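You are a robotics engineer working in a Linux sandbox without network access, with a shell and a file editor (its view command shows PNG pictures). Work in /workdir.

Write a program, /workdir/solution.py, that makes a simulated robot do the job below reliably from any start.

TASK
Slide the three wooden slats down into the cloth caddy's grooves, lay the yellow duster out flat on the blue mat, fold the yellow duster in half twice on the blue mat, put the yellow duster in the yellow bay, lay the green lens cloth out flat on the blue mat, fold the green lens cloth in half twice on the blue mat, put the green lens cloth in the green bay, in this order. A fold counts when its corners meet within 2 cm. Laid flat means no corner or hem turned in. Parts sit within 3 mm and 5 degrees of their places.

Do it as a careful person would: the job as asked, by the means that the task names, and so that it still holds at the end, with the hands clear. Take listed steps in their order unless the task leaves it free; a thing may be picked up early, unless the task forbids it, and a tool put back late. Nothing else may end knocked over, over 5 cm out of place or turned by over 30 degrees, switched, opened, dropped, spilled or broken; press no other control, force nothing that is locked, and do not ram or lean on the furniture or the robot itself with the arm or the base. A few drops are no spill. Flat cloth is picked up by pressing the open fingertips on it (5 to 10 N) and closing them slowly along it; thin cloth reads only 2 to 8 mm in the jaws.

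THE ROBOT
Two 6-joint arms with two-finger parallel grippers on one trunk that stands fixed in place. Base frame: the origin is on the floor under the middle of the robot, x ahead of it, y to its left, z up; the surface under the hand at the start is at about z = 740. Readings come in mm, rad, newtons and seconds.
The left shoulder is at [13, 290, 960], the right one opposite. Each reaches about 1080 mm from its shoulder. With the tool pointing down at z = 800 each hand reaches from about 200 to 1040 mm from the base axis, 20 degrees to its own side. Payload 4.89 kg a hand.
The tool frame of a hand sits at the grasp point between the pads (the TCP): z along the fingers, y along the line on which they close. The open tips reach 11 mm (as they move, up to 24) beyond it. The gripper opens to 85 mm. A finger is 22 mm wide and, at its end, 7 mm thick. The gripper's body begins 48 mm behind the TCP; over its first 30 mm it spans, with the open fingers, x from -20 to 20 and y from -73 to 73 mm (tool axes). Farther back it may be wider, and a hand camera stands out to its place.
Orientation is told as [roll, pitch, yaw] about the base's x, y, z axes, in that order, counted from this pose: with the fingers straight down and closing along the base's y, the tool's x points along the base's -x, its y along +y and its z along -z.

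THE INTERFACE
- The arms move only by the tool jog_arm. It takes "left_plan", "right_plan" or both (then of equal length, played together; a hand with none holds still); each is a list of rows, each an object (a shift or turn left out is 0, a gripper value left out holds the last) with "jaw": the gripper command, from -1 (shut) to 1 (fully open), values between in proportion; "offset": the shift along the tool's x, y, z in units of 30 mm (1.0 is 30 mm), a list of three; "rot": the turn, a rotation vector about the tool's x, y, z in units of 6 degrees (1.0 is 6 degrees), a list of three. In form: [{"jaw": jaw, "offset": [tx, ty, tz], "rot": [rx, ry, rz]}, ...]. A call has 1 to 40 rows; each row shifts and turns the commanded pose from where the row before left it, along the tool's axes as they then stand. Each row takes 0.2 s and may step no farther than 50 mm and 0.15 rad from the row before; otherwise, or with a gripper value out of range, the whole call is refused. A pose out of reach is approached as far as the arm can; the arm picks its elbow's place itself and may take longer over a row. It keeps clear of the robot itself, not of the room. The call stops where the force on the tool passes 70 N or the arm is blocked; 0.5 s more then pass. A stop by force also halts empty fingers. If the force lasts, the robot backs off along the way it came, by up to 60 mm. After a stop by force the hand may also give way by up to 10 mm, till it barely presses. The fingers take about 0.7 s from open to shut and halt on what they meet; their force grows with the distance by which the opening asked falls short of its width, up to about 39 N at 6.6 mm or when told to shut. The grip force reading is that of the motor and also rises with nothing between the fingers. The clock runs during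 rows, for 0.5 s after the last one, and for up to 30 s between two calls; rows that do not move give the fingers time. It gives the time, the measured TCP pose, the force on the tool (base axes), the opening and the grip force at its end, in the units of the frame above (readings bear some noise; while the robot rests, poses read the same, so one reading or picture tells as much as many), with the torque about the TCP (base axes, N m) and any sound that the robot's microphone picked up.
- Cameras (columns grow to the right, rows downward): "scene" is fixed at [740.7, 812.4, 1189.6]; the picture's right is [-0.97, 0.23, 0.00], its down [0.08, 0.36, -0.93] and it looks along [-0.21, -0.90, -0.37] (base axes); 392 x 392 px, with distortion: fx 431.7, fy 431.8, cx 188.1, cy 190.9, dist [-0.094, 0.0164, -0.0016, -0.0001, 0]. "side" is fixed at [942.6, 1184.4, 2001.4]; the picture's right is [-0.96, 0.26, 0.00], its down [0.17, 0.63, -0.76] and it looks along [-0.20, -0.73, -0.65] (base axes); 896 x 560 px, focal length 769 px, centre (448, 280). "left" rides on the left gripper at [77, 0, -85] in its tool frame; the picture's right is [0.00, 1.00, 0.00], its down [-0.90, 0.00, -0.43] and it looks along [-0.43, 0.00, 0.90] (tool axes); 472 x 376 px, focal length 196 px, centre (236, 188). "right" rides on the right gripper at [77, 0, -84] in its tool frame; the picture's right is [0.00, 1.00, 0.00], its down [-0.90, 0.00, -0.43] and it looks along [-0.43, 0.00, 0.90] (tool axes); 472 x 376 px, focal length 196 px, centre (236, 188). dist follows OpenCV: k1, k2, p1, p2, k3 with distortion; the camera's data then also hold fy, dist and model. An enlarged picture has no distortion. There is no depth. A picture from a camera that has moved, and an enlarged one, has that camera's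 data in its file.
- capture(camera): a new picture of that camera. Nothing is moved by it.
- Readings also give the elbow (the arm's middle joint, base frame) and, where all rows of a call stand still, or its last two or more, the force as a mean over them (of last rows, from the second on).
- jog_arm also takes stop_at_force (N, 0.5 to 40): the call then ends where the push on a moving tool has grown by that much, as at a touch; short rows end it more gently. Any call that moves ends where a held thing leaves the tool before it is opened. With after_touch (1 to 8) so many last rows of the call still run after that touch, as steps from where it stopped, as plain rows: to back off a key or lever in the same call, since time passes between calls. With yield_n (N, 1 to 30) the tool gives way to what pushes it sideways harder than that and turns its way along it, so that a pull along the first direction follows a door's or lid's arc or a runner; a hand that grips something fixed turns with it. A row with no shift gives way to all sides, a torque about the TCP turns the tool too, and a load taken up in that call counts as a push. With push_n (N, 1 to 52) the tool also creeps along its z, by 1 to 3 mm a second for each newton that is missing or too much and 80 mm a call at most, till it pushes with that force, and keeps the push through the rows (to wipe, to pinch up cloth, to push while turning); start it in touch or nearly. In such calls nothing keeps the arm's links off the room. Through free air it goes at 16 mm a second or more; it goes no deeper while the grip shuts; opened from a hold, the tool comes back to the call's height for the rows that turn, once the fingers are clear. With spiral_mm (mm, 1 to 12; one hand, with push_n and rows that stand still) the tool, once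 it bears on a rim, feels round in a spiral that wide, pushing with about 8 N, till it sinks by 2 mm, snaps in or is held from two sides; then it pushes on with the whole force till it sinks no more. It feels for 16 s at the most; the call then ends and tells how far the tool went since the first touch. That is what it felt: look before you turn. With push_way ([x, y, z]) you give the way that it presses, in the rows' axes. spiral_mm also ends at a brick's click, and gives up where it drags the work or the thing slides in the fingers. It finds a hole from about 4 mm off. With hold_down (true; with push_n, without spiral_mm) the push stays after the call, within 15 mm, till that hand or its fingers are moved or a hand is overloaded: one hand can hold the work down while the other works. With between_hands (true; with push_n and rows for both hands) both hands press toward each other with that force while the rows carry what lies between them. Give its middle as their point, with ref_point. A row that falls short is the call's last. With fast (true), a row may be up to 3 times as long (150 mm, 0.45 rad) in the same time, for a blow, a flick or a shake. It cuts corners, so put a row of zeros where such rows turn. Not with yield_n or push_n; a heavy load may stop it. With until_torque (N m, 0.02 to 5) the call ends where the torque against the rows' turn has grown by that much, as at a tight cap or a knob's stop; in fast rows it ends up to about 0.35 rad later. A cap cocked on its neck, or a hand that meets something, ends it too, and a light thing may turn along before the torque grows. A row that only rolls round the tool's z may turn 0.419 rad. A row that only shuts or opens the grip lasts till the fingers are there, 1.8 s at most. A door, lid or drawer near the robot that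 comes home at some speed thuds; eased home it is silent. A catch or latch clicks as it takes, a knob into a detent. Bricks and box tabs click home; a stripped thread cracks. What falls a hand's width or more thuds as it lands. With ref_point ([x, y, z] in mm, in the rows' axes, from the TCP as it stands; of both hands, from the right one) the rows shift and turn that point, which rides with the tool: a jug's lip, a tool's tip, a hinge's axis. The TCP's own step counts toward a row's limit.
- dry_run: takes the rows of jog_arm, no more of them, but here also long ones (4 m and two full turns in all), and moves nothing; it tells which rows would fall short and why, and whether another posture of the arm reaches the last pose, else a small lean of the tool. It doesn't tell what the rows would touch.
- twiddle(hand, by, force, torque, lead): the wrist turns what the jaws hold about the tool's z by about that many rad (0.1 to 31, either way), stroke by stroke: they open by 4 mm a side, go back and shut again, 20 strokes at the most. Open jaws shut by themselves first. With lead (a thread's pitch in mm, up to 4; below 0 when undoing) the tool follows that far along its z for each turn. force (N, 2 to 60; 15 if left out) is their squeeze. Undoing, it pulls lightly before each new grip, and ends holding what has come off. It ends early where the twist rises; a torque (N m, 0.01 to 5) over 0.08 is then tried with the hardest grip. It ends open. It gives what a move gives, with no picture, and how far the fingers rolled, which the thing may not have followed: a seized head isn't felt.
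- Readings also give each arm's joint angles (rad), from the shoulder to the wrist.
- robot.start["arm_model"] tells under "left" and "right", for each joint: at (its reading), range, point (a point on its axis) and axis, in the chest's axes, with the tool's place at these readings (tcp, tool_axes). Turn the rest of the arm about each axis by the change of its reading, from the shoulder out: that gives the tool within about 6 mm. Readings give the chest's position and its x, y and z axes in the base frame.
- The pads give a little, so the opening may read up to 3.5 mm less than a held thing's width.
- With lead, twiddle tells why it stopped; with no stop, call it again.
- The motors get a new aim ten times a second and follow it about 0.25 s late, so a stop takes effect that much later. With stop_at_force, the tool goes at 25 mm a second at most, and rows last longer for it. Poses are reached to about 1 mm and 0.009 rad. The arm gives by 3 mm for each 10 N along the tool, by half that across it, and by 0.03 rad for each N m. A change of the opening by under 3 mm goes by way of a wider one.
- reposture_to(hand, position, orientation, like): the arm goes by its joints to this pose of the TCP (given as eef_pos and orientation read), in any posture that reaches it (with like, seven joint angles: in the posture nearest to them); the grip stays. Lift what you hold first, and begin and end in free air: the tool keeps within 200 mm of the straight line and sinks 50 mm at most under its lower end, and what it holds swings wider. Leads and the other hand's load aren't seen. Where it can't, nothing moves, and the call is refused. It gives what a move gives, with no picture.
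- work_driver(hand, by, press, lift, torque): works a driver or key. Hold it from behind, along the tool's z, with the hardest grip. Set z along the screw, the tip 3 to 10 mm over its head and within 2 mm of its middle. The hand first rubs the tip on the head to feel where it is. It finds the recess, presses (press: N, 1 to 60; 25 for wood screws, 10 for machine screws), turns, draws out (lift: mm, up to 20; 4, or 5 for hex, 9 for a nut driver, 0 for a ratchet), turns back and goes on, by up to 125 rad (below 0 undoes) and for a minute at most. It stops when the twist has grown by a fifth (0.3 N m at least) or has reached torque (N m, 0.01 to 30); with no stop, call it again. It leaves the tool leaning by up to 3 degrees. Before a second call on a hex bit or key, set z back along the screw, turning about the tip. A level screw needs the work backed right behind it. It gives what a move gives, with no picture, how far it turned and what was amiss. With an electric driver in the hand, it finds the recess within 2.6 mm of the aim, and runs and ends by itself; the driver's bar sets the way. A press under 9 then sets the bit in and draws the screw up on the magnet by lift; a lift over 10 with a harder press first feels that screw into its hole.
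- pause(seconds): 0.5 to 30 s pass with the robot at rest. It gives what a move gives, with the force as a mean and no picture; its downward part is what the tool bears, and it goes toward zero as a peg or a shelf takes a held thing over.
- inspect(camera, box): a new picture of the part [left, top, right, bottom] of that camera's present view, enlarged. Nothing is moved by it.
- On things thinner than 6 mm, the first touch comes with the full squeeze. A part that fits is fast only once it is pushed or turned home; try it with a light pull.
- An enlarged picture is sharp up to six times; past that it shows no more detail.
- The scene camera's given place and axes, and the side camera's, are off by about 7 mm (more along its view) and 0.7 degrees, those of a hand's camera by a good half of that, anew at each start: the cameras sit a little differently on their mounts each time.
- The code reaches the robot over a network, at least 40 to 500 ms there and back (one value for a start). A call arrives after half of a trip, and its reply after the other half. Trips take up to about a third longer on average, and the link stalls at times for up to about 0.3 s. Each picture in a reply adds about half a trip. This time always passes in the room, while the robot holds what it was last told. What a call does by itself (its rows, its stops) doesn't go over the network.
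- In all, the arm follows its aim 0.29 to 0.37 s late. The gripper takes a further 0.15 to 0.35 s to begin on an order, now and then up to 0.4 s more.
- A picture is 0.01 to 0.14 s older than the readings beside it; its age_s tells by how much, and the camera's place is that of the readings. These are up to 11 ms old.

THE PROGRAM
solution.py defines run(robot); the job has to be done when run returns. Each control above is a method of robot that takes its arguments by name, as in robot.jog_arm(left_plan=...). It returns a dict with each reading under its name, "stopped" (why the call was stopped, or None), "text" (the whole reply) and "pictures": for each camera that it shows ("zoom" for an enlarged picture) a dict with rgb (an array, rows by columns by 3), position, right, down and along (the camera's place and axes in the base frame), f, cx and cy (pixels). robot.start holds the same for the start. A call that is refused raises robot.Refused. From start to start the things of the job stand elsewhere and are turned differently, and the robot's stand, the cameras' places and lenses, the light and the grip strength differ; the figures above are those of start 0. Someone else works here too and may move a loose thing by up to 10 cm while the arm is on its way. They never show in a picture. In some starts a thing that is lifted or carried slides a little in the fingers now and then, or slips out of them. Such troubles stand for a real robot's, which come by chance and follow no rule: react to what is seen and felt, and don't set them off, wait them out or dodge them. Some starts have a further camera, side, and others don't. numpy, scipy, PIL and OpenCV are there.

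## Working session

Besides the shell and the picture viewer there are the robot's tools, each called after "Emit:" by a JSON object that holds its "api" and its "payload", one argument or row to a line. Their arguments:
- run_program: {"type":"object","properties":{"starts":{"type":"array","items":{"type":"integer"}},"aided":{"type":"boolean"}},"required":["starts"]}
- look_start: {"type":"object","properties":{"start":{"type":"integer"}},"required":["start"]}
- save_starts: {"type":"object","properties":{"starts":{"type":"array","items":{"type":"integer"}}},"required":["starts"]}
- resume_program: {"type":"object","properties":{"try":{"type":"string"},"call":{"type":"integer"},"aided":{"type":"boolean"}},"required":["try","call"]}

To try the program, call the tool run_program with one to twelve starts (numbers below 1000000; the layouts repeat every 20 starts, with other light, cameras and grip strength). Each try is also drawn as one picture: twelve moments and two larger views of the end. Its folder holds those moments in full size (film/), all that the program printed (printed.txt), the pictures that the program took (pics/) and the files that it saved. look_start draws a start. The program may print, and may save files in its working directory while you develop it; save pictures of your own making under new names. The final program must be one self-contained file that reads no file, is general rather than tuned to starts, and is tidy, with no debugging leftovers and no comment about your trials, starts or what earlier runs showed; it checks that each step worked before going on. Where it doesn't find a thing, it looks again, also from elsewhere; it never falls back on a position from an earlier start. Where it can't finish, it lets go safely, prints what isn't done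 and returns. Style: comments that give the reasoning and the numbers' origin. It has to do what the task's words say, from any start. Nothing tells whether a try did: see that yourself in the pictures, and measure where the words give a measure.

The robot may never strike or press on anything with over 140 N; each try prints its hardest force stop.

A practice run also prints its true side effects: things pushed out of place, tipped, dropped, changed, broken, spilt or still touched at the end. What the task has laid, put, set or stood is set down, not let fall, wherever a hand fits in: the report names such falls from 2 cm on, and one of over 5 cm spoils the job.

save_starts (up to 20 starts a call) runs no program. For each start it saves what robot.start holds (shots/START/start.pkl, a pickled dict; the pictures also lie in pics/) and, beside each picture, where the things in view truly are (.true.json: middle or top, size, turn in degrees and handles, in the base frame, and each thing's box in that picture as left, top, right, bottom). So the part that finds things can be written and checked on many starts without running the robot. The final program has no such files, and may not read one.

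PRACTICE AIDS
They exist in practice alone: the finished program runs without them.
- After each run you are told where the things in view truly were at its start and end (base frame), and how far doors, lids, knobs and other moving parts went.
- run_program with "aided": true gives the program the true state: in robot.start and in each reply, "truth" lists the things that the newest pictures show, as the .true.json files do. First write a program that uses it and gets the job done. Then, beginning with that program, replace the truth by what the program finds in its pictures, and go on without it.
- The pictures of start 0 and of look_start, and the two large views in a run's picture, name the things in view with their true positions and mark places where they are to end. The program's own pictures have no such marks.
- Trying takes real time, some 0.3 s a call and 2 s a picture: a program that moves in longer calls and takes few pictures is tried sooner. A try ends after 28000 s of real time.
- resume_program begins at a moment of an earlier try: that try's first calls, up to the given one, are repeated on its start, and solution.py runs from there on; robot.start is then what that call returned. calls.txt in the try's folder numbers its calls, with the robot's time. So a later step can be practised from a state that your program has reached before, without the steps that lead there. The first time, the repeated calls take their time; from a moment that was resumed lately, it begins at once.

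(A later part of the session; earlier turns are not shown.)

View /workdir/v/m.png

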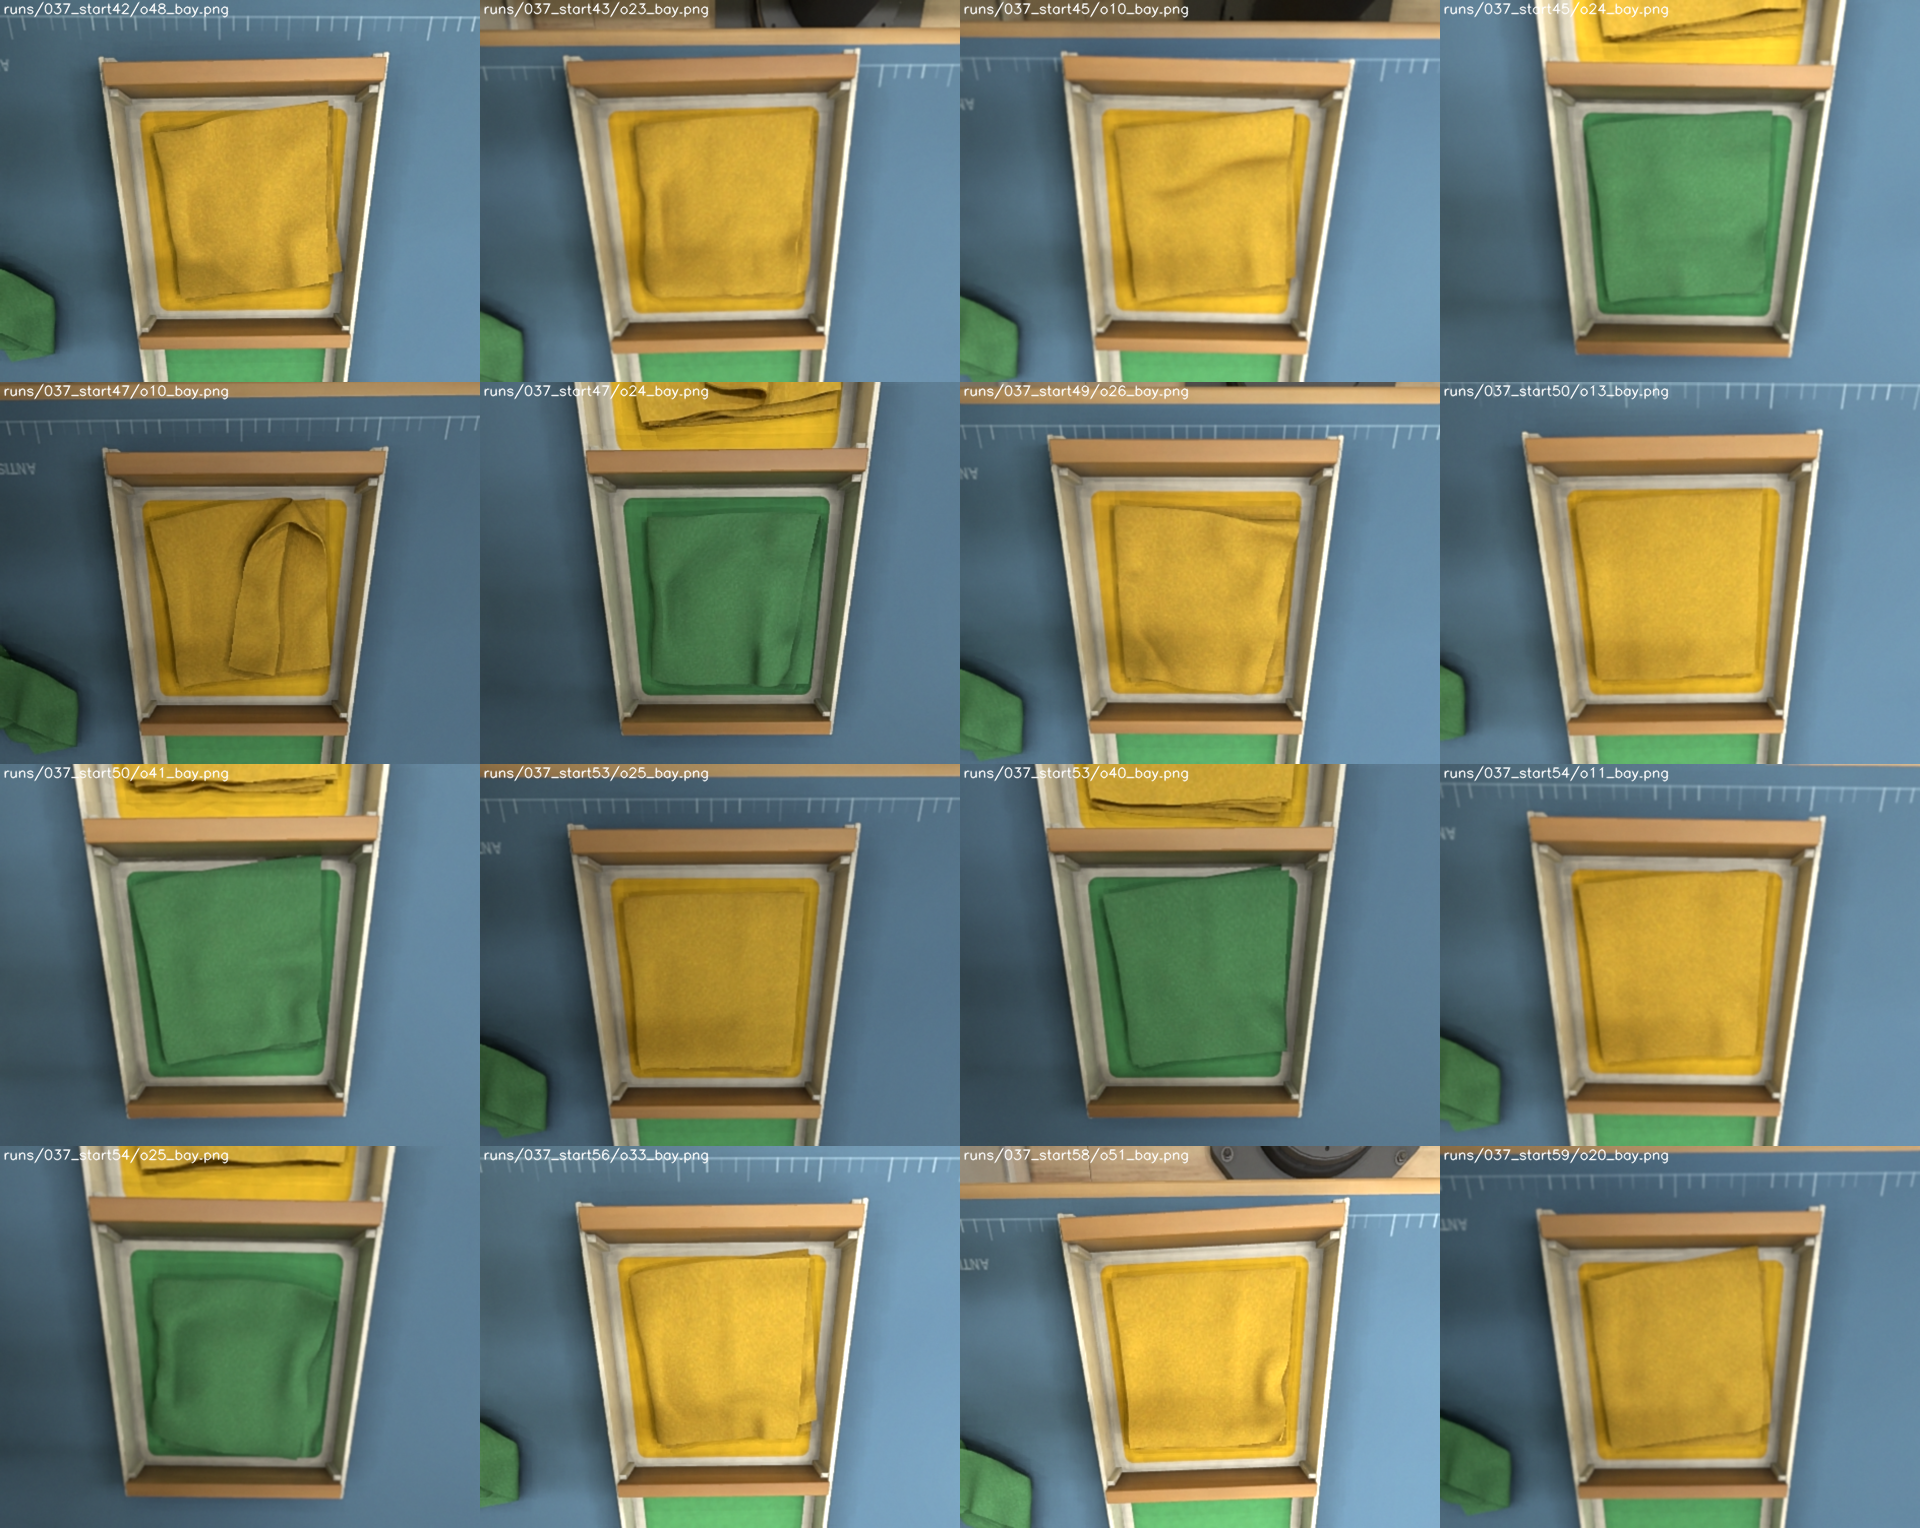

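```bash
cd /workdir; wc -l src/*.py; cat mk.sh; cat src/exp24.py; cat src/i_hold.py
```

```text
   220 src/a_base.py
   169 src/b_vision.py
   116 src/c_things.py
   171 src/d_arms.py
    97 src/e_site.py
     1 src/exp15.py
    28 src/exp16.py
     6 src/exp17.py
     6 src/exp18.py
    31 src/exp19.py
     9 src/exp20.py
     9 src/exp21.py
    25 src/exp22.py
    62 src/exp23.py
     5 src/exp24.py
   196 src/f_slat_sight.py
   353 src/g_slat_work.py
   166 src/h_outline.py
   221 src/i_hold.py
   292 src/j_cloth.py
   271 src/k_fold.py
    93 src/z_trace.py
  2547 total
#!/bin/bash
# ./mk.sh expN : dev build; ./mk.sh final : stripped build
cd /workdir/src
if [ "$1" = final ]; then cat [a-k]_*.py | grep -v '#dev$' > ../solution.py
else cat [a-k]_*.py z_trace.py $1.py > ../solution.py; fi
cd ..; python3 -m py_compile solution.py && python3 lint.py
_run = run
def run(robot):
    CAP[0] = 1500
    _run(robot)
run = guarded(run)


# ---------------------------------------------------------------- holding cloth

PINCH_GAP = 32.0                    # gathers a ridge 16 mm high
HEM_STRIP = 6.0                     # the cloth under the outer fingertip, which is 7 mm thick
PINCH_N, FIRM_N = 7.0, 10.0         # the task names 5 to 10 N; several layers get the most
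SMOOTH_N = 4.0                      # enough for a fingertip to take the cloth along
HOVER = 35.0
APPROACH_Z = 880.0                  # the fingertips then pass over a heap of cloth and over the caddy
# Empty jaws read 0.3 mm at most and a pinched layer 1.5 to 2.8 mm; in between, a mere wisp is held.
HELD, ONE_LAYER, TWO_LAYERS = 0.6, 1.25, 2.85
LEANS = (0.0, 0.17, -0.17, 0.3, -0.3, 0.42, -0.42)
LOOSE_LEAN = 0.3                    # on loose hems the fingertips press with a corner, at the very edge


class Nip:
    """A place to pinch. The inner finger stays at `xy` and the outer one comes toward it along
    `closing`, so that the rest of the cloth isn't pulled. `inward` is square to the edge being held.
    The hand comes down from `swoop` aside. A nip is `loose` where two hems lie free on each other."""

    def __init__(self, xy, closing, inward=None, gap=PINCH_GAP, force=PINCH_N, loose=False):
        self.xy, self.closing = np.array(xy, float), unit(closing)
        self.inward = self.closing if inward is None else unit(inward)
        self.gap, self.force, self.loose = gap, force, loose
        self.swoop = np.zeros(2)

    def fingertips(self):
        return self.xy + 3.5 * self.closing, self.xy - (self.gap + 3.5) * self.closing


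class Hold:
    """One hand or two on an edge of cloth. The edge is square to `angle`, with the left hand at its
    left end and `middle` between the fingertips. Each hand has a twist from closing along `angle`
    and a lean that keeps both fingertips level; `pitch` leans both wrists along `angle`."""

    def __init__(self, middle, angle, span, twist, lean, pitch=0.0):
        self.middle, self.angle, self.span = np.array(middle, float), angle, span
        self.twist, self.lean, self.pitch = twist, lean, pitch

    def but(self, **changes):
        return Hold(**{**vars(self), **changes})

    def at_height(self, height):
        return self.but(middle=at(self.middle, TABLE_Z + height))

    def toward(self, goal, s):
        def mix(a, b):
            return {h: mix(a[h], b[h]) for h in a} if isinstance(a, dict) else a + s * (b - a)
        return Hold(**{name: mix(value, vars(goal)[name]) for name, value in vars(self).items()})

    def pose(self, hand):
        """With no twist the camera is on the outside; a lean is toward the camera."""
        outward = self.angle + SIDE[hand] * math.pi / 2
        camera = outward + self.twist[hand]
        axes = tool_axes(camera + math.pi, self.lean[hand] * way(camera))
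        return on_tips(self.middle + at(way(outward) * self.span / 2, 0),
                       turn(at(left_of(way(self.angle)), 0) * self.pitch) @ axes)

    def poses(self):
        return {hand: self.pose(hand) for hand in self.twist}

    def open_poses(self, nips):
        return {hand: self.pose(hand).moved(at(-nip.closing * nip.gap / 2, 0)) for hand, nip in nips.items()}


def between(holds, parts):
    return [a.toward(b, (k + 1) / parts) for a, b in zip(holds, holds[1:]) for k in range(parts)]


class ClothHands:
    """Pinches, carries and lets go of cloth."""

    def __init__(self, site):
        self.site, self.arms = site, site.arms
        self.hold = self.nips = self.outer = self.open_poses = None

    def clear_of_caddy(self, pose, gap):
        """What of the fingers is lower than the caddy's top has to be outside it or inside a bay."""
        caddy = self.site.caddy
        local = np.array([(i * wide, j * (gap / 2 + thick), SHUT_TIP - height)
                          for i in (1, -1) for j in (1, -1) for height, wide, thick in FINGER_SHAPE])
        points = pose.p + local @ pose.axes.T
        outside = (caddy.distance(points) > 6) | (points[:, 2] > FLOOR_Z + SLAT_HIGH + 4)
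        bay = min((caddy.bay(YELLOW), caddy.bay(GREEN)), key=lambda middle: norm(middle - pose.p[:2]))
        along, across = np.abs((points[:, :2] - bay) @ np.array([caddy.along, caddy.across]).T).T
        inside = (along < BAY / 2 - 3) & ((across < BAY / 2 - 2) | (points[:, 2] > RIM_Z + 3))
        return bool(outside.all() or np.all(outside | inside) and caddy.distance(pose.p) < 0)

    def possible(self, holds, gap=PINCH_GAP):
        rolls = {}
        for hold in holds:
            poses = hold.poses()
            for hand, pose in poses.items():
                roll = Posture(hand, pose).roll
                if (not self.arms.can(hand, pose) or abs(roll - rolls.get(hand, roll)) > math.pi
                        or not self.clear_of_caddy(pose, gap)):
                    return False
                rolls[hand] = roll
            if len(poses) == 2 and Posture("left", poses["left"]).gap_to(Posture("right", poses["right"])) < 12:
                return False
        return len(rolls) == 2 or self.arms.best_rest(other(hand), [hold.pose(hand) for hold in holds])[1] > 15

    def holds_for(self, nips):
        """The ways to take these nips that the arms allow, the plainest first: each hand's nip, and the hold."""
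        two, options = len(nips) == 2, []
        for hands in ([HANDS, HANDS[::-1]] if two else [("left",), ("right",)]):
            by_hand = dict(zip(hands, nips))
            line = by_hand["left"].xy - by_hand["right"].xy if two else left_of(nips[0].inward)
            angle = wrap(heading(line) - math.pi / 2)
            if two and abs(angle) > 1.7:    # the arms would cross
                continue
            middle = at(np.mean([nip.xy for nip in nips], axis=0), TABLE_Z)
            for flips in itertools.product((0.0, math.pi), repeat=len(nips)):
                twist = {h: wrap(heading(by_hand[h].closing) - angle, math.pi) + flip for h, flip in zip(hands, flips)}
                allowed = [[LOOSE_LEAN * math.cos(flip)] if nip.loose else LEANS[:5 if two else 7]
                           for nip, flip in zip(nips, flips)]
                for leans in itertools.product(*allowed):
                    hold = Hold(middle, angle, norm(line) * two, twist, dict(zip(hands, leans)))
                    cost = 3 * np.square(leans).sum() + 0.05 * sum(flips)
                    cost += 0.2 * abs(angle) if two else norm(middle - ARM_FOOT[hands[0]]) / 1500
                    options.append((cost, by_hand, hold))
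        options.sort(key=lambda option: option[0])
        return ((by_hand, hold) for _, by_hand, hold in options
                if all(self.arms.can(h, pose, pose.at_height(APPROACH_Z)) for h, pose in hold.open_poses(by_hand).items())
                and self.possible([hold, hold.at_height(80)], 2 * nips[0].gap))

    def go(self, holds, speed, **options):
        """Carries the hold through these. Returns why it stopped, or None."""
        path = between([self.hold] + list(holds), 3)
        self.hold = path[-1]
        return self.arms.move({h: [step.pose(h) for step in path] for h in self.hold.twist}, speed=speed, **options)

    def holding(self):
        return all(self.arms.opening(hand) > HELD for hand in self.nips)

    def missed(self):
        """The nips at which the jaws hold less than they should."""
        return [nip for h, nip in self.nips.items() if self.arms.opening(h) < (TWO_LAYERS if nip.loose else ONE_LAYER)]

    def hover(self, nips, hold, path=()):
        self.nips, self.hold = nips, hold
        self.open_poses = hold.open_poses(nips)
        self.outer = {h: -np.sign(pose.axes[:2, 1] @ nips[h].closing) for h, pose in self.open_poses.items()}
        self.arms.travel({h: pose.moved(at(nips[h].swoop, HOVER)) for h, pose in self.open_poses.items()}, APPROACH_Z,
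                         gaps={h: nips[h].gap for h in nips}, aside=True,
                         later=[step.pose(h) for step in path for h in nips])

    def press(self, force):
        arms = self.arms
        arms.move({h: pose.raised(4) for h, pose in self.open_poses.items()}, speed=60)
        # A lighter push creeps down more slowly.
        arms.play({h: [arms.aim[h]] * (3 if force >= PINCH_N else 5) for h in self.nips}, push_n=force)

    def work_jaws(self, gaps, force):
        """Takes the jaws through these gaps, pressing down, while the inner fingers stay where they are.
        A ridge that gives way between them is told as a slip, which is no reason to stop."""
        arms = self.arms
        while all(gaps.values()):
            sideways = {h: self.outer[h] * unit(at(arms.aim[h].axes[:, 1], 0)) for h in gaps}
            poses = {h: [arms.aim[h].moved(sideways[h] * (gap - arms.gap[h]) / 2) for gap in gaps[h]] for h in gaps}
            if SLIPPED not in (arms.play(poses, gaps, push_n=force) or ""):
                return
            gaps = {h: rest[arms.row + 1:] for h, rest in gaps.items()}

    def pinch(self):
        """Presses the open fingertips on the cloth, shuts them slowly and lifts a little. Tells whether all hold.
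        Fingertips drag only the upper of two loose layers. That hand lags by two rows, so that the ridge which
        its partner raises, where the layers are joined, has brought the lower one up by then."""
        force = max(nip.force for nip in self.nips.values())
        self.press(force)
        # The gripper takes a step of under 3 mm by way of a wider opening, so no step is smaller.
        steps = int(min(nip.gap for nip in self.nips.values()) / 3.2)
        lag = {h: 2 * nip.loose for h, nip in self.nips.items()}
        rows = np.arange(1, steps + max(lag.values()) + 4)
        self.work_jaws({h: list(np.interp(rows - lag[h], (0, steps), (nip.gap, 0))) for h, nip in self.nips.items()}, force)
        before = [self.arms.opening(h) for h in self.nips]  #dev
        if not self.missed():
            self.go([self.hold.but(middle=self.hold.middle + 20 * UP)], speed=60)
        note("pinched", list(self.nips), before, [self.arms.opening(h) for h in self.nips])  #dev
        [shot(self.arms, h, "up", (96, 140, 376, 260)) for h, nip in self.nips.items() if nip.loose]  #dev
        return not self.missed()

    def smooth_out(self, spread=0.0):
        """The pinch backward: the outer fingers draw the ridges flat, going farther where a lift has drawn
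        more cloth in. With `spread` the hands then move apart by so much, since a taut hem can't stay turned in."""
        arms = self.arms
        lifted = self.hold.middle[2] > TABLE_Z + 10
        if lifted:
            self.go([self.hold.at_height(5)], speed=60)
        arms.play({h: [arms.aim[h]] * 3 for h in self.nips}, push_n=SMOOTH_N)
        rows = np.arange(1, 11)
        self.work_jaws({h: list(np.interp(rows, (0, 8), (0, nip.gap + (12 if lifted else 2))))
                        for h, nip in self.nips.items()}, SMOOTH_N)
        if spread:
            self.draw_apart(spread)
        self.withdraw()

    def draw_apart(self, distance):
        shift = at(left_of(way(self.hold.angle)) * distance / 2, 0)
        self.arms.move({h: self.arms.aim[h].moved(SIDE[h] * shift) for h in HANDS}, speed=20, still=1, push_n=SMOOTH_N)

    def let_go(self):
        self.arms.jaws(dict.fromkeys(self.nips, PINCH_GAP))
        self.withdraw()

    def withdraw(self):
        """Straight up. Cloth can cling to shut fingertips, so these part on the way."""
        arms = self.arms
        arms.move({h: [arms.aim[h].raised(15), arms.aim[h].raised(70)] for h in self.nips}, speed=100,
                  gaps={h: max(arms.gap[h], 14.0) for h in self.nips})

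    def stretch(self, most):
        """Draws the hands apart till the cloth is taut, and eases it by its stretch (about 1 N a mm)."""
        arms = self.arms
        self.go([self.hold.but(span=most)], speed=9, stop_at_force=3)
        left, right = (arms.aim[h].backed(-SHUT_TIP).p for h in HANDS)
        pull = (arms.force("right") - arms.force("left")) @ unit(left - right) / 2
        self.hold = self.hold.but(span=norm(left - right))
        note("stretched", round(self.hold.span), round(pull, 1))  #dev
        self.go([self.hold.but(span=self.hold.span - max(pull, 0.0) - 4)], speed=60)
```

```bash
cd /workdir; cat src/j_cloth.py
```

```text
# ---------------------------------------------------------------- laying a cloth out

CLOTH_SIDE = 273.0                  # both cloths, as measured on them
SIDE_INSET = HALF_FINGER + 2        # a finger's middle from a hem that it runs along
SHARP = 6.5                         # blur leaves a flat corner up to 5 mm short of where its hems meet
SKIM = 3.5                          # a fingertip this high over the cloth no longer drags it
MOST_LOOKS = 90                     # a cloth is given up after so many looks, each followed by a move


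def slope(hold, end, ahead, drop, pitch=0.0):
    """Holds that lay down `drop` mm of hanging cloth behind the hands, which come to rest at `end`.
    The hem is already moving when it meets the mat, so that it trails; the way is longer than the
    cloth, so that the mat draws it out."""
    def above(back, height):
        return hold.but(middle=at(end - back * ahead, TABLE_Z + height))
    last = above(0, 6).but(pitch=pitch * float(np.sign(ahead @ way(hold.angle))))
    return [above(drop + 60, drop + 30), above(drop + 45, drop + 5), above(drop - 10, drop - 32), last]


def corner_nips(tip, along, inward):
    """At a corner, for holding the hem that leaves it `along`: closing along that hem, or square to it."""
    deep = PINCH_GAP + HEM_STRIP
    return [Nip(tip + deep * along + SIDE_INSET * inward, along, inward), Nip(tip + SIDE_INSET * along + deep * inward, inward)]


def hem_nip(outline, index):
    middle, along, _ = outline.line(index, 1, -12, 12)
    return Nip(middle + (PINCH_GAP + HEM_STRIP) * left_of(along), left_of(along))


class Flattening(ClothHands):
    def __init__(self, site, colour):
        super().__init__(site)
        self.colour = colour
        self.looks = 0
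        self.misses = []            # where pinches have failed since the cloth was last moved
        self.near = self.spot = self.free = None
        self.ahead = np.array([-1.0, 0.0])      # the way in which the cloth was last laid down

    def search(self):
        """Finds the cloth roughly, anywhere on the mat, and the place to work on it: one with room
        for it turned any way, as near as may be to where both hands reach best."""
        grid, site = WHOLE_TABLE, self.site
        points = grid.points(TABLE_Z)
        for height in (1120.0, 1200.0):
            mask = (grid.classes(site.survey(height), TABLE_Z + 8) == self.colour) & (site.mat.room(points) > -40)
            parts = grid.blobs(opened(mask & (site.caddy.distance(points) > 0), 5), 3000)
            self.free = site.free_map(self.colour)
            score = np.minimum(self.free, 215) - 0.25 * np.linalg.norm(points[..., :2] - (570, 60), axis=-1)
            self.spot = grid.xy(np.unravel_index(np.argmax(score), grid.shape))
            note("spot", self.spot, grid.value(self.free, self.spot))  #dev
            if parts:
                self.near = grid.box(parts[0])[0]
                return
        raise Trouble("it isn't in sight on the mat")

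    def look(self):
        self.looks += 1
        if self.looks > MOST_LOOKS:
            raise Trouble("it doesn't get any better")
        for height in (420, 420, 500, 420, 500):
            if self.near is None:
                self.search()
            view = self.arms.look_at(at(self.near, TABLE_Z), height)
            outline = find_outline(view, self.colour, self.near, self.site.mat, self.site.caddy)
            self.near = None if outline is None else outline.middle
            if outline is not None and outline.whole:
                keep(outline, colour=self.colour)  #dev
                return outline, Quad(outline)
        raise Trouble("it isn't wholly in sight")

    def reach(self, outline, nips, hold, path=()):
        """Brings the hands over the nips. Tells whether the cloth is still where it was seen:
        if it has been moved, the mat shows through inside its outline."""
        keep(outline, [p for n in nips.values() for p in n.fingertips()])  #dev
        try:
            self.hover(nips, hold, path)
        except Trouble:
            self.misses += [nip.xy for nip in nips.values()]
            return False
        points = outline.grid.points(CLOTH_Z)[::3, ::3]
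        inside = outline.depth[::3, ::3] > 7
        bare = np.zeros(inside.shape, bool)
        for hand in nips:
            view = self.arms.look(hand, fingers=True)
            rgb, seen = view.sample(view.project(points))
            bare |= inside & seen & (colour_classes(rgb) == MAT) & (rgb.max(axis=-1) > 55)
        note("bare", opened(bare, 2).sum() * 9) if opened(bare, 2).any() else None  #dev
        return opened(bare, 2).sum() * (3 * outline.grid.cell) ** 2 < 400

    def take(self, outline, nips, hold, path):
        """Pinches the cloth up. After a miss it is left smooth."""
        if not self.reach(outline, nips, hold, path):
            return False
        if self.pinch():
            self.misses = []
            return True
        self.misses += [nip.xy for nip in self.missed()]
        self.smooth_out()
        return False

    def risk(self, outline, nip):
        """A fingertip that lands on a fold creases it for good, or keeps the other tip off the cloth."""
        inner, outer = nip.fingertips()
        off_cloth = outline.grid.value(outline.depth, inner) < 6
        rough = max(outline.unevenness(inner, 13), outline.unevenness((inner + outer) / 2, 13))
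        return 16 * min(rough, 8) + 200 * off_cloth + 70 * sum(norm(nip.xy - miss) < 15 for miss in self.misses)

    def choices(self, outline, most_hands):
        """Where to take the cloth next, the most promising first, with the length that will hang.
        Under a held stretch of hem the cloth hangs flat, so a corner and the farthest bit of hem
        that can be followed from it bring out the whole edge below that corner. The scores only
        rank: a whole hem, a part of one, a single corner, any point of the rim."""
        found, side = [], CLOTH_SIDE

        def offer(score, nips, drop):
            if len(nips) <= most_hands and (len(nips) == 1 or norm(nips[0].xy - nips[1].xy) > 55):
                found.append((score - sum(self.risk(outline, nip) for nip in nips), nips, drop))

        def nips_at(corner, sense):
            return enumerate(corner_nips(corner.tip, corner.edges[sense], corner.edges[-sense]))

        for corner, sense in itertools.product(outline.corners, (1, -1)):
            run = outline.smooth_run(corner, sense, side + 20)
            for style, first in nips_at(corner, sense):
                for second in outline.corners:
                    # Two corners less than a side apart along the rim may be the ends of one hem.
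                    length = STEP * ((second.index - corner.index) % len(outline.rim))
                    if sense == 1 and 0.55 * side < length < side + 15:
                        score = 400 if length > 0.85 * side and run > length - 20 else 310
                        for other_style, nip in nips_at(second, -1):
                            offer(score - 70 * (corner.doubt + second.doubt) - 25 * (style + other_style), [first, nip], side - 25)
                for length in np.arange(min(run, side) - 16, 75, -15):
                    nip = hem_nip(outline, corner.index + sense * int(length / STEP))
                    offer(40 + min(length, 140) + 0.1 * length - 70 * corner.doubt, [first, nip], math.hypot(side, side - length) - 30)
                offer(-10 - 70 * corner.doubt, [first], 1.41 * side - 35)
        # Hung up by any other point, the cloth ends in a corner.
        for index in range(0, len(outline.rim), 12):
            nip = hem_nip(outline, index)
            offer(-150 + 0.3 * norm(nip.xy - outline.middle), [nip], 1.2 * side)
        found.sort(key=lambda choice: -choice[0])
        return [(nips, drop) for _, nips, drop in found]

    def has_room(self, hold, half_width):
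        """The hem below this hold finds free mat."""
        ends = hold.middle[:2] + np.outer((-1, 0, 1), left_of(way(hold.angle)) * half_width)
        free = WHOLE_TABLE.value(self.free, ends)
        return self.site.caddy.distance(ends).min() > 10 and free.min() > -50 and free[1] > -30

    def lay_path(self, nips, hold, drop, face_down):
        """Up till the cloth hangs free, round to the work place and down. Returns the holds and the way."""
        two = len(nips) == 2
        # Each hand turns so that its bit of edge runs toward the other hand.
        square = hold.but(twist={h: t - wrap(heading(nips[h].inward) - hold.angle, math.pi) for h, t in hold.twist.items()},
                          lean=hold.lean if two else dict.fromkeys(nips, 0.0))
        forward = np.sign(sum(nip.inward for nip in nips.values()) @ way(hold.angle)) * (1 if face_down else -1)
        angles = (0.0, 0.35, -0.35, 0.7, -0.7) if two else hold.angle + np.radians([0, 45, -45, 90, -90, 135, -135, 180])
        for lean, angle in itertools.product((0.0, 0.15, 0.3), angles):
            ahead = forward * way(angle)
            down = slope(square.but(angle=angle, pitch=-lean * math.cos(angle)), self.spot + ahead * (drop / 2 - 10), ahead, drop)
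            up = hold.but(middle=at(hold.middle[:2] + 0.3 * (down[0].middle - hold.middle)[:2] * two, down[0].middle[2]))
            if self.has_room(down[1], CLOTH_SIDE / 2 if two else 60) and self.possible(between([hold, up] + down, 2)):
                return [up] + down, ahead
        return None

    def hang_and_lay(self, outline, choices, face_down=False):
        """Lays the cloth down anew by the first of these grips that the arms allow, or else by the
        best that they allow at all. Tells whether it was laid as asked."""
        plans = ((nips, hold, self.lay_path(nips, hold, drop, face_down)) for wanted, drop in choices[:40]
                 for nips, hold in itertools.islice(self.holds_for(wanted), 5))
        plan = next((plan for plan in plans if plan[2] is not None), None)
        if plan is None:
            note("NO PLAN")  #dev
            if any(len(nips) == 2 for nips, _ in choices[:40]):
                self.hang_and_lay(outline, self.choices(outline, 1))
                return False
            raise Trouble("it lies out of reach")
        nips, hold, (path, ahead) = plan
        note("lay", face_down, hold.angle, hold.twist, hold.lean, path[2].angle, path[2].pitch)  #dev
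        if not self.take(outline, nips, hold, path):
            return False
        self.go(path[:2], speed=200)
        if len(nips) == 2 and self.holding() and not face_down:
            self.stretch(CLOTH_SIDE + 10)
            path = [step.but(span=self.hold.span) for step in path]
        self.go(path[2:], speed=130)
        self.near, self.ahead, held = self.spot, ahead, self.holding()
        note("LOST") if not held else None  #dev
        if face_down or not held:
            self.let_go()
        else:
            self.smooth_out(spread=10 * (len(nips) == 2))
        return held

    def turn_over(self, outline, quad, worst_leads):
        """Cloth keeps a crease, and a hem that is creased downward goes under again whenever it is laid
        the same way up. Laid face down it opens. As a rule the worst hem trails, to be taken next."""
        faults = quad.hem_gaps + quad.corner_gaps + np.roll(quad.corner_gaps, -1)
        faults += [3 * max(outline.unevenness(quad.hem_middle(k) + 25 * quad.inward[k], 25), 1) for k in range(4)]
        choices = [([Nip(tip + 35 * along + 60 * quad.inward[k], quad.inward[k]) for tip, along in quad.ends(k)], CLOTH_SIDE - 60)
                   for k in (np.argsort(-faults) + (0 if worst_leads else 2)) % 4]
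        return self.hang_and_lay(outline, choices, face_down=True)

    def lay_by_last_hem(self, outline, quad):
        """Takes the hem that trailed. A corner that stands up is met from inside, which tips it outward."""
        k = quad.hem_toward(-self.ahead)
        gaps = quad.corner_gaps[[k, (k + 1) % 4]]
        if abs(quad.sides[k] - CLOTH_SIDE) > 15 or gaps.max() > 45:
            return self.hang_and_lay(outline, self.choices(outline, 2))
        ends = [corner_nips(tip, along, quad.inward[k]) for tip, along in quad.ends(k)]
        for nips, gap, (_, along) in zip(ends, gaps, quad.ends(k)):
            for nip in nips:
                nip.swoop = unit(along + quad.inward[k]) * HOVER * (gap > SHARP)
        return self.hang_and_lay(outline, [(list(pair), CLOTH_SIDE - 25) for pair in zip(*ends)])

    def draw_taut(self, outline, quad, k):
        """A fingertip on each corner of hem k draws a wrinkle or a dent out of it. False if out of reach."""
        nips = [Nip(tip + 22 * along + 14 * quad.inward[k], quad.inward[k], gap=0.0) for tip, along in quad.ends(k)]
        nips, hold = next(self.holds_for(nips), (None, None))
        note("draw taut", k)  #dev
        if hold is not None and self.reach(outline, nips, hold):
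            self.press(SMOOTH_N)
            self.draw_apart(max(CLOTH_SIDE - quad.sides[k], 0) + 12)
            self.withdraw()
        return hold is not None

    def tip_out(self, outline, quad, k):
        """A creased corner stands up or leans inward, its tip at most twice as far in as its crease.
        Fingertips that pass just over the cloth push it over, then press the crease out."""
        arms, inward, crease = self.arms, unit(quad.middle - quad.corners[k]), quad.corner_gaps[k]
        stroke = crease + 33
        nip = Nip(quad.corners[k] + (crease - 5 + stroke) * inward, inward, gap=12.0)
        end = Nip(nip.xy - stroke * inward, inward, gap=12.0)
        nips, hold = next(((n, h) for n, h in self.holds_for([nip])
                           if self.possible([h.but(middle=at(end.xy, TABLE_Z))], 2 * end.gap)), (None, None))
        note("tip out", k, round(crease), round(outline.unevenness(quad.corners[k] + (crease + 8) * inward, 12), 1), hold and hold.lean)  #dev
        if hold is None or not self.reach(outline, nips, hold):
            return
        hand, = nips
        self.press(2)
        skim = arms.aim[hand].raised(SKIM)
        arms.move({hand: skim}, speed=20, still=1)
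        arms.move({hand: skim.moved(at(-stroke * inward, 0))}, speed=40, still=1)
        shot(arms, hand, "skim", (156, 170, 316, 290))  #dev
        arms.play({hand: [arms.aim[hand]] * 5}, push_n=PINCH_N)
        self.withdraw()

    def lay_flat(self):
        """Works on the cloth till it shows four full sides and four sharp corners. Returns that look."""
        face_down, pulls, tipped, stalls, best, corner_turns = False, 0, [], 0, 0.0, 0
        for look in itertools.count():
            outline, quad = self.look()
            share = outline.area / CLOTH_SIDE ** 2
            slack = np.maximum(CLOTH_SIDE - 3 - quad.sides, quad.hem_gaps)
            note("outline", "down" if face_down else "up", round(share, 3), quad.sides, quad.corner_gaps, quad.hem_gaps, round(quad.excess), round(quad.skew))  #dev
            spread = share > 0.87 or share > 0.72 and quad.skew < 14 and quad.excess < 15
            square = share > 0.9 and quad.sides.min() > CLOTH_SIDE - 24 and quad.skew < 8 and quad.excess < 8
            # A tip that merely curls up is a few mm shorter still; it passes if nothing gets it down.
            sharp = quad.corner_gaps.max() < SHARP + np.interp(look, (8, 20), (1.5, 5.0))
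            if square and sharp and slack.max() < 7 and self.site.mat.room(quad.corners).min() > 0:
                note("FLAT")  #dev
                return outline, quad
            if square and sharp and slack.max() >= 7 and pulls < 2 and self.draw_taut(outline, quad, int(np.argmax(slack))):
                pulls += 1
                continue
            last = quad.hem_toward(-self.ahead)
            in_play = (last, (last + 1) % 4) if face_down else range(4) if square else ()
            blunt = [k for k in in_play if SHARP + 1.5 < quad.corner_gaps[k] < 36
                     and all(norm(quad.corners[k] - done) > 60 for done in tipped)]
            if blunt:
                tipped.append(quad.corners[blunt[0]])
                self.tip_out(outline, quad, blunt[0])
                continue
            pulls, tipped = 0, []
            stalls, best = (0, share) if share > best + 0.03 else (stalls + 1, best)
            if face_down:
                face_down = False
                self.lay_by_last_hem(outline, quad)
            elif spread and (share > 0.85 or stalls) and not self.misses:
                # A crumpled corner stays so as long as it is the one that gets pinched.
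                only_corners = square and quad.hem_gaps.max() < 12
                corner_turns += only_corners
                face_down = self.turn_over(outline, quad, only_corners and corner_turns % 2 == 0)
                stalls, best = 0, 0.0
            elif stalls > (2 if share < 0.65 else 4):
                # A fold that both hands keep taking along comes undone when it hangs from one point.
                self.hang_and_lay(outline, self.choices(outline, 1))
                stalls, best = 0, 0.0
            else:
                self.hang_and_lay(outline, self.choices(outline, 2))
```

```bash
cd /workdir; cat src/k_fold.py
```

```text
# ---------------------------------------------------------------- folding and putting away

FOLD_GAP = 38.0                     # gathers a ridge that stands clear of the fingertips
CREASE_PITCH = 0.5                  # tips the held crease forward, so that it lies down when let go
MEET = 18.0                         # of the 20 mm within which corners must meet; the rest is the look's error
STOW_INSET = 30.0                   # this much of a packet's edge is clamped: more lets a layer slide out
STOW_PITCH = -0.12                  # keeps the outer finger on the mat, under the lowest layer


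def is_folded(outline, quad, folds):
    """Whether an outline is that of a cloth folded so often, with its corners together. Corners that
    miss each other across a fold add half of that to the width; along a fold they add all of it.
    A packet's outline can be right while a layer is turned back, which shows as shading inside it."""
    short, long = sorted((quad.sides[0::2], quad.sides[1::2]), key=np.mean)
    across = np.abs(2 * short - CLOTH_SIDE).max()
    along = max(long.max() - CLOTH_SIDE, 0.0) if folds == 1 else np.abs(2 * long - CLOTH_SIDE).max()
    rumpled = np.sum(outline.shading[outline.depth > 14] > 2.0) if folds == 2 else 0
    note("folded", folds, quad.sides, quad.corner_gaps, quad.hem_gaps, round(quad.excess), round(quad.skew), rumpled, "miss", round(math.hypot(across, along)))  #dev
    return (math.hypot(across, along) < MEET and long.min() > CLOTH_SIDE / folds - 16 and rumpled < 900
            and quad.corner_gaps.max() < 11 and quad.hem_gaps.max() < 11 and quad.excess < 7)


class ClothWork(Flattening):
    """The whole job for one cloth."""

    fold_misses = 0

    def crease_nips(self, outline, quad, k, second):
        """The two ends of the line that halves hems k and k + 2. Two layers are pressed lightly, since
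        the harder they are pressed, the more the mat holds the lower one back."""
        closing, nips = quad.along[k], []
        for hem in (k, k + 2):
            middle, inward = quad.hem_middle(hem), quad.inward[hem]
            near = outline.rim[np.argsort(np.linalg.norm(outline.rim - middle, axis=1))[:25]]
            loose = second and bool(inward @ self.ahead > 0)
            place = middle + (np.median((near - middle) @ inward) + SIDE_INSET + loose) * inward
            nips.append(Nip(place + FOLD_GAP / 2 * closing, closing, inward, FOLD_GAP, SMOOTH_N if second else PINCH_N, loose))
        return nips

    def fold_plans(self, outline, quad, second):
        """The first fold is laid down turned by some 40 degrees, so that the second one too runs
        from one hand to the other."""
        if second:
            hems, angles = [int(np.argmax(quad.sides[:2]))], (0.0, -0.4, 0.4, -0.8, 0.8)
        else:
            hems, angles = sorted((0, 1), key=lambda k: -abs(quad.along[k, 0])), (-0.7, -0.45, 0.7, 0.0)
        for k in hems:
            wanted = self.crease_nips(outline, quad, k, second)
            half = (quad.sides[k] + quad.sides[k + 2]) / 4
            drop = half - FOLD_GAP / 2
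            for nips, hold in itertools.islice(self.holds_for(wanted), 5):
                for angle, forward in itertools.product(angles, (-1, 1)):
                    ahead = forward * way(angle)
                    down = slope(hold.but(angle=angle), self.spot + ahead * (half / 2 - 8), ahead, drop, CREASE_PITCH)
                    path = [hold.at_height(drop + 30)] + down
                    if self.has_room(down[1], hold.span / 2 + SIDE_INSET) and self.possible(between([hold] + path, 2)):
                        yield nips, hold, path, ahead

    def fold(self, outline, quad, second=False):
        """Pinches the cloth along the line of the fold and lifts it: the halves hang down face to face with
        their corners together, and are laid down as one. No hem is gripped, so none gets turned in.
        Tells whether it was laid down; the half that leads ends underneath."""
        plan = next(self.fold_plans(outline, quad, second), None)
        if plan is None:
            note("NO FOLD PLAN")  #dev
            return False
        nips, hold, path, ahead = plan
        note("fold", second, int(FOLD_GAP), hold.angle, hold.twist, hold.lean, path[-1].angle, ahead)  #dev
        if not self.take(outline, nips, hold, path):
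            return False
        self.go(path[:2], speed=110)
        self.go(path[2:], speed=100)
        note("LOST") if not self.holding() else None  #dev
        self.near, self.ahead = self.spot, ahead
        self.arms.jaws(dict.fromkeys(nips, 14.0))
        self.go([self.hold.at_height(20), self.hold.at_height(60).but(pitch=0.0)], speed=70)
        return True

    def open_out(self, outline, quad):
        """Undoes a poor fold: a light pinch well inside the loose corners takes the top layer alone."""
        k = quad.hem_toward(-self.ahead)
        nips = [Nip(tip + 25 * along + 58 * quad.inward[k], quad.inward[k], force=5.0) for tip, along in quad.ends(k)]
        note("OPEN OUT")  #dev
        self.hang_and_lay(outline, [(nips, CLOTH_SIDE - 40), (nips[:1], 1.3 * CLOTH_SIDE)])

    def fold_twice(self, outline, quad):
        """Folds the flat cloth. Returns the look at the packet, or None if it must be laid out again."""
        if not self.fold(outline, quad):
            self.fold_misses += 1
            if self.fold_misses % 3 == 0:
                self.turn_over(*self.look(), False)
            return None
        outline, quad = self.look()
        for _ in range(4):
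            # A ridge left by a pinch shortens the long sides, and would keep the corners from meeting.
            for side in (-self.ahead, self.ahead):
                k = quad.hem_toward(side)
                if (8 < CLOTH_SIDE - quad.sides[k] < 60 and abs(quad.sides[k - 1] - CLOTH_SIDE / 2) < 12
                        and self.draw_taut(outline, quad, k)):
                    outline, quad = self.look()
            if not is_folded(outline, quad, 1):
                break
            laid = self.fold(outline, quad, second=True)
            outline, quad = self.look()
            if laid:
                if is_folded(outline, quad, 2):
                    return outline, quad
                break
        self.open_out(outline, quad)
        return None

    def stow_plans(self, quad):
        """By the middle of the last crease, which holds all layers together: the outer finger comes along
        the mat and shoves the edge up against the inner one. Hanging, the layers splay, and lowered straight
        into the bay they would land apart. So the packet trails in over a long wall, which draws them out."""
        caddy = self.site.caddy
        bay = caddy.bay(self.colour)
        k = quad.hem_toward(self.ahead)
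        nip = Nip(quad.hem_middle(k) + STOW_INSET * quad.inward[k], quad.inward[k], gap=STOW_INSET + 8, force=FIRM_N)
        length = (quad.sides[k - 1] + quad.sides[k - 3]) / 2
        drop, wall = length - STOW_INSET + 8, -CADDY_WIDE / 2
        # Forth from the bay's middle, and height over its floor; the wall's top is at 36.
        stages = ((wall - 95, drop + 70), (wall - 90, drop + 25), (wall - 75, drop + 2), (wall, 60),
                  (wall / 2, 34), (0, 16), (length / 2 - STOW_INSET + 4, 10))
        ways = sorted((caddy.across, -caddy.across), key=lambda ahead: ahead @ (self.spot - bay))
        holds = sorted(self.holds_for([nip]), key=lambda pair: (max(map(abs, pair[1].lean.values())) > 0.2, "left" in pair[0]))
        for ahead, (nips, hold), lean, turns in itertools.product(ways, holds, (0.0, 0.1, -0.1), (0, 1, -1)):
            angle = hold.angle + wrap(heading(-ahead) - hold.angle) + 2 * math.pi * turns
            turned = hold.but(angle=angle, lean=dict.fromkeys(nips, lean))
            path = [hold.at_height(drop + 74)]
            path += [turned.but(middle=at(bay + ahead * forth, FLOOR_Z + height)) for forth, height in stages]
            path[-1] = path[-1].but(pitch=-0.18)
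            if self.possible(between([hold] + path, 3), gap=18):
                yield nips, hold.but(pitch=STOW_PITCH), path, ahead, drop

    def bay_points(self, half, cell):
        caddy = self.site.caddy
        steps = np.arange(-half, half + 1, cell)
        xy = caddy.bay(self.colour) + steps[:, None, None] * caddy.along + steps[None, :, None] * caddy.across
        return np.dstack([xy, np.full(xy.shape[:2], FLOOR_Z)])

    def carry_to_bay(self, outline, quad):
        """Tells whether the packet was let go in its bay."""
        caddy = self.site.caddy
        self.site.see_caddy((caddy.bay(self.colour) - caddy.middle) @ caddy.along, 300, (self.colour,))
        plan = next(self.stow_plans(quad), None)
        if plan is None:
            raise Trouble("no hand reaches both it and its bay")
        nips, hold, path, ahead, drop = plan
        hand, = nips
        note("stow", hold.angle, hold.twist, hold.lean, path[-1].angle, path[-1].lean)  #dev
        if not self.take(outline, nips, hold, path):
            return False
        spy(self.arms, "scene", self.hold.middle, 70, "grip")  #dev
        self.go(path[:2], speed=130)
        spy(self.arms, "scene", path[1].middle - UP * 70, 130, "carry")  #dev
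        # Liner and cloth have one colour; any other below the hand means that the caddy was moved.
        label = self.arms.look(hand).classes_at(self.bay_points(60, 10))
        over_bay = np.mean(np.isin(label, (self.colour, UNSEEN, OTHER))) > 0.8
        note("over bay", np.bincount(label.ravel(), minlength=7), self.arms.opening(hand))  #dev
        if over_bay:
            self.go(path[2:], speed=80)
            spy(self.arms, "scene", path[-1].middle - at(ahead * 40, 0), 130, "laid")  #dev
        else:
            ahead = self.ahead
            self.go(path[:1] + slope(hold, hold.middle[:2], ahead, drop), speed=100)
        held = self.holding()
        self.arms.jaws({hand: 18.0})
        # Going on a little, the inner finger lays the edge flat that was shoved up.
        self.go([self.hold.but(middle=self.hold.middle + at(ahead * forth, up))
                 for forth, up in ((6, 4), (18, 18), (18, 70))], speed=60)
        self.near, self.ahead = self.near if held else None, ahead
        return over_bay and held

    def lies_in_bay(self):
        """Its outline must still be a packet's. The edge that was held keeps a dent and a bulge; in the
        rest, a layer that is turned back shows as a sharp edge."""
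        caddy = self.site.caddy
        bay = caddy.bay(self.colour)
        view = self.arms.look_at(at(bay, FLOOR_Z), 330, ("right",))
        outline = outline_in_bay(view, self.colour, caddy)
        keepview(view, np.zeros((0, 3)), "", "bay")  #dev
        dump(dict(view=vars(view), caddy=(caddy.middle, caddy.angle), colour=self.colour, ahead=self.ahead))  #dev
        if outline is None:
            return False
        quad = Quad(outline)
        k = quad.hem_toward(self.ahead)
        loose = (outline.depth > 12) & ((outline.grid.points(0)[..., :2] - quad.hem_middle(k)) @ quad.inward[k] > 45)
        edges = np.sum(outline.shading[loose] > 4.0)
        share = outline.area / (CLOTH_SIDE / 2) ** 2
        beyond = np.abs((outline.rim - bay) @ np.array([caddy.along, caddy.across]).T).max() - BAY / 2
        note("IN BAY", round(beyond), round(share, 2), edges, *(np.roll(a, -k).round() for a in (quad.sides, quad.corner_gaps, quad.hem_gaps)), round(quad.skew), true_cloth(self.colour))  #dev
        return (beyond < 8 and 0.87 < share < 1.15 and edges < 400 and quad.corner_gaps.max() < 20
                and np.delete(quad.hem_gaps, k).max() < 18 and quad.skew < 14)

    def fetch_from_bay(self):
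        """Takes a cloth that came undone in its bay back to the work place."""
        caddy = self.site.caddy
        for aside in (0, 25, -25):
            nip = Nip(caddy.bay(self.colour) + aside * caddy.along + 22 * caddy.across, caddy.across, gap=44.0, force=FIRM_N)
            plans = ((nips, hold, self.lay_path(nips, hold, CLOTH_SIDE, False)) for nips, hold in self.holds_for([nip]))
            nips, hold, plan = next((plan for plan in plans if plan[2] is not None), (None,) * 3)
            note("FETCH", plan is not None)  #dev
            if plan is not None:
                self.hover(nips, hold.at_height(CADDY_FLOOR + 12), plan[0])
                got = self.pinch()
                if got:
                    self.go(plan[0], speed=130)
                self.let_go()
                if got:
                    self.near = self.spot
                    return
        self.near = None

    def stow(self, outline, quad):
        """Tells whether the packet lies in its bay, folded as it was."""
        for _ in range(3):
            if self.carry_to_bay(outline, quad):
                if self.lies_in_bay():
                    return True
                break
            if self.near is None:
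                break
            outline, quad = self.look()
            if not is_folded(outline, quad, 2):
                self.open_out(outline, quad)
                return False
        else:
            return False
        self.fetch_from_bay()
        return False

    def run(self):
        """Whatever goes wrong on the way, the cloth is laid out again and the steps are taken in order."""
        for tries_left in (2, 1, 0):
            try:
                while True:
                    packet = self.fold_twice(*self.lay_flat())
                    if packet and self.stow(*packet):
                        return
            except Trouble as trouble:  #dev
                note("TROUBLE", trouble)  #dev
                if not tries_left:  #dev
                    raise  #dev
                self.arms.clear_hands()  #dev
                self.near = None  #dev
            except Trouble:
                if not tries_left:
                    raise
                self.arms.clear_hands()
                self.near = None


def run(robot):
    arms = Arms(robot)
    site = Site(arms)
    steps = [("the slats", SlatWork(site)), ("the yellow duster", ClothWork(site, YELLOW)),
             ("the green lens cloth", ClothWork(site, GREEN))]
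    try:
        site.locate()
        while steps:
            steps[0][1].run()
            print("Done:", steps.pop(0)[0])
    except Trouble as trouble:
        print(f"Not done: {', '.join(name for name, _ in steps)} ({trouble})")
    try:
        arms.clear_hands()
    except Trouble as trouble:
        print(f"The hands aren't back in their places ({trouble})")
```

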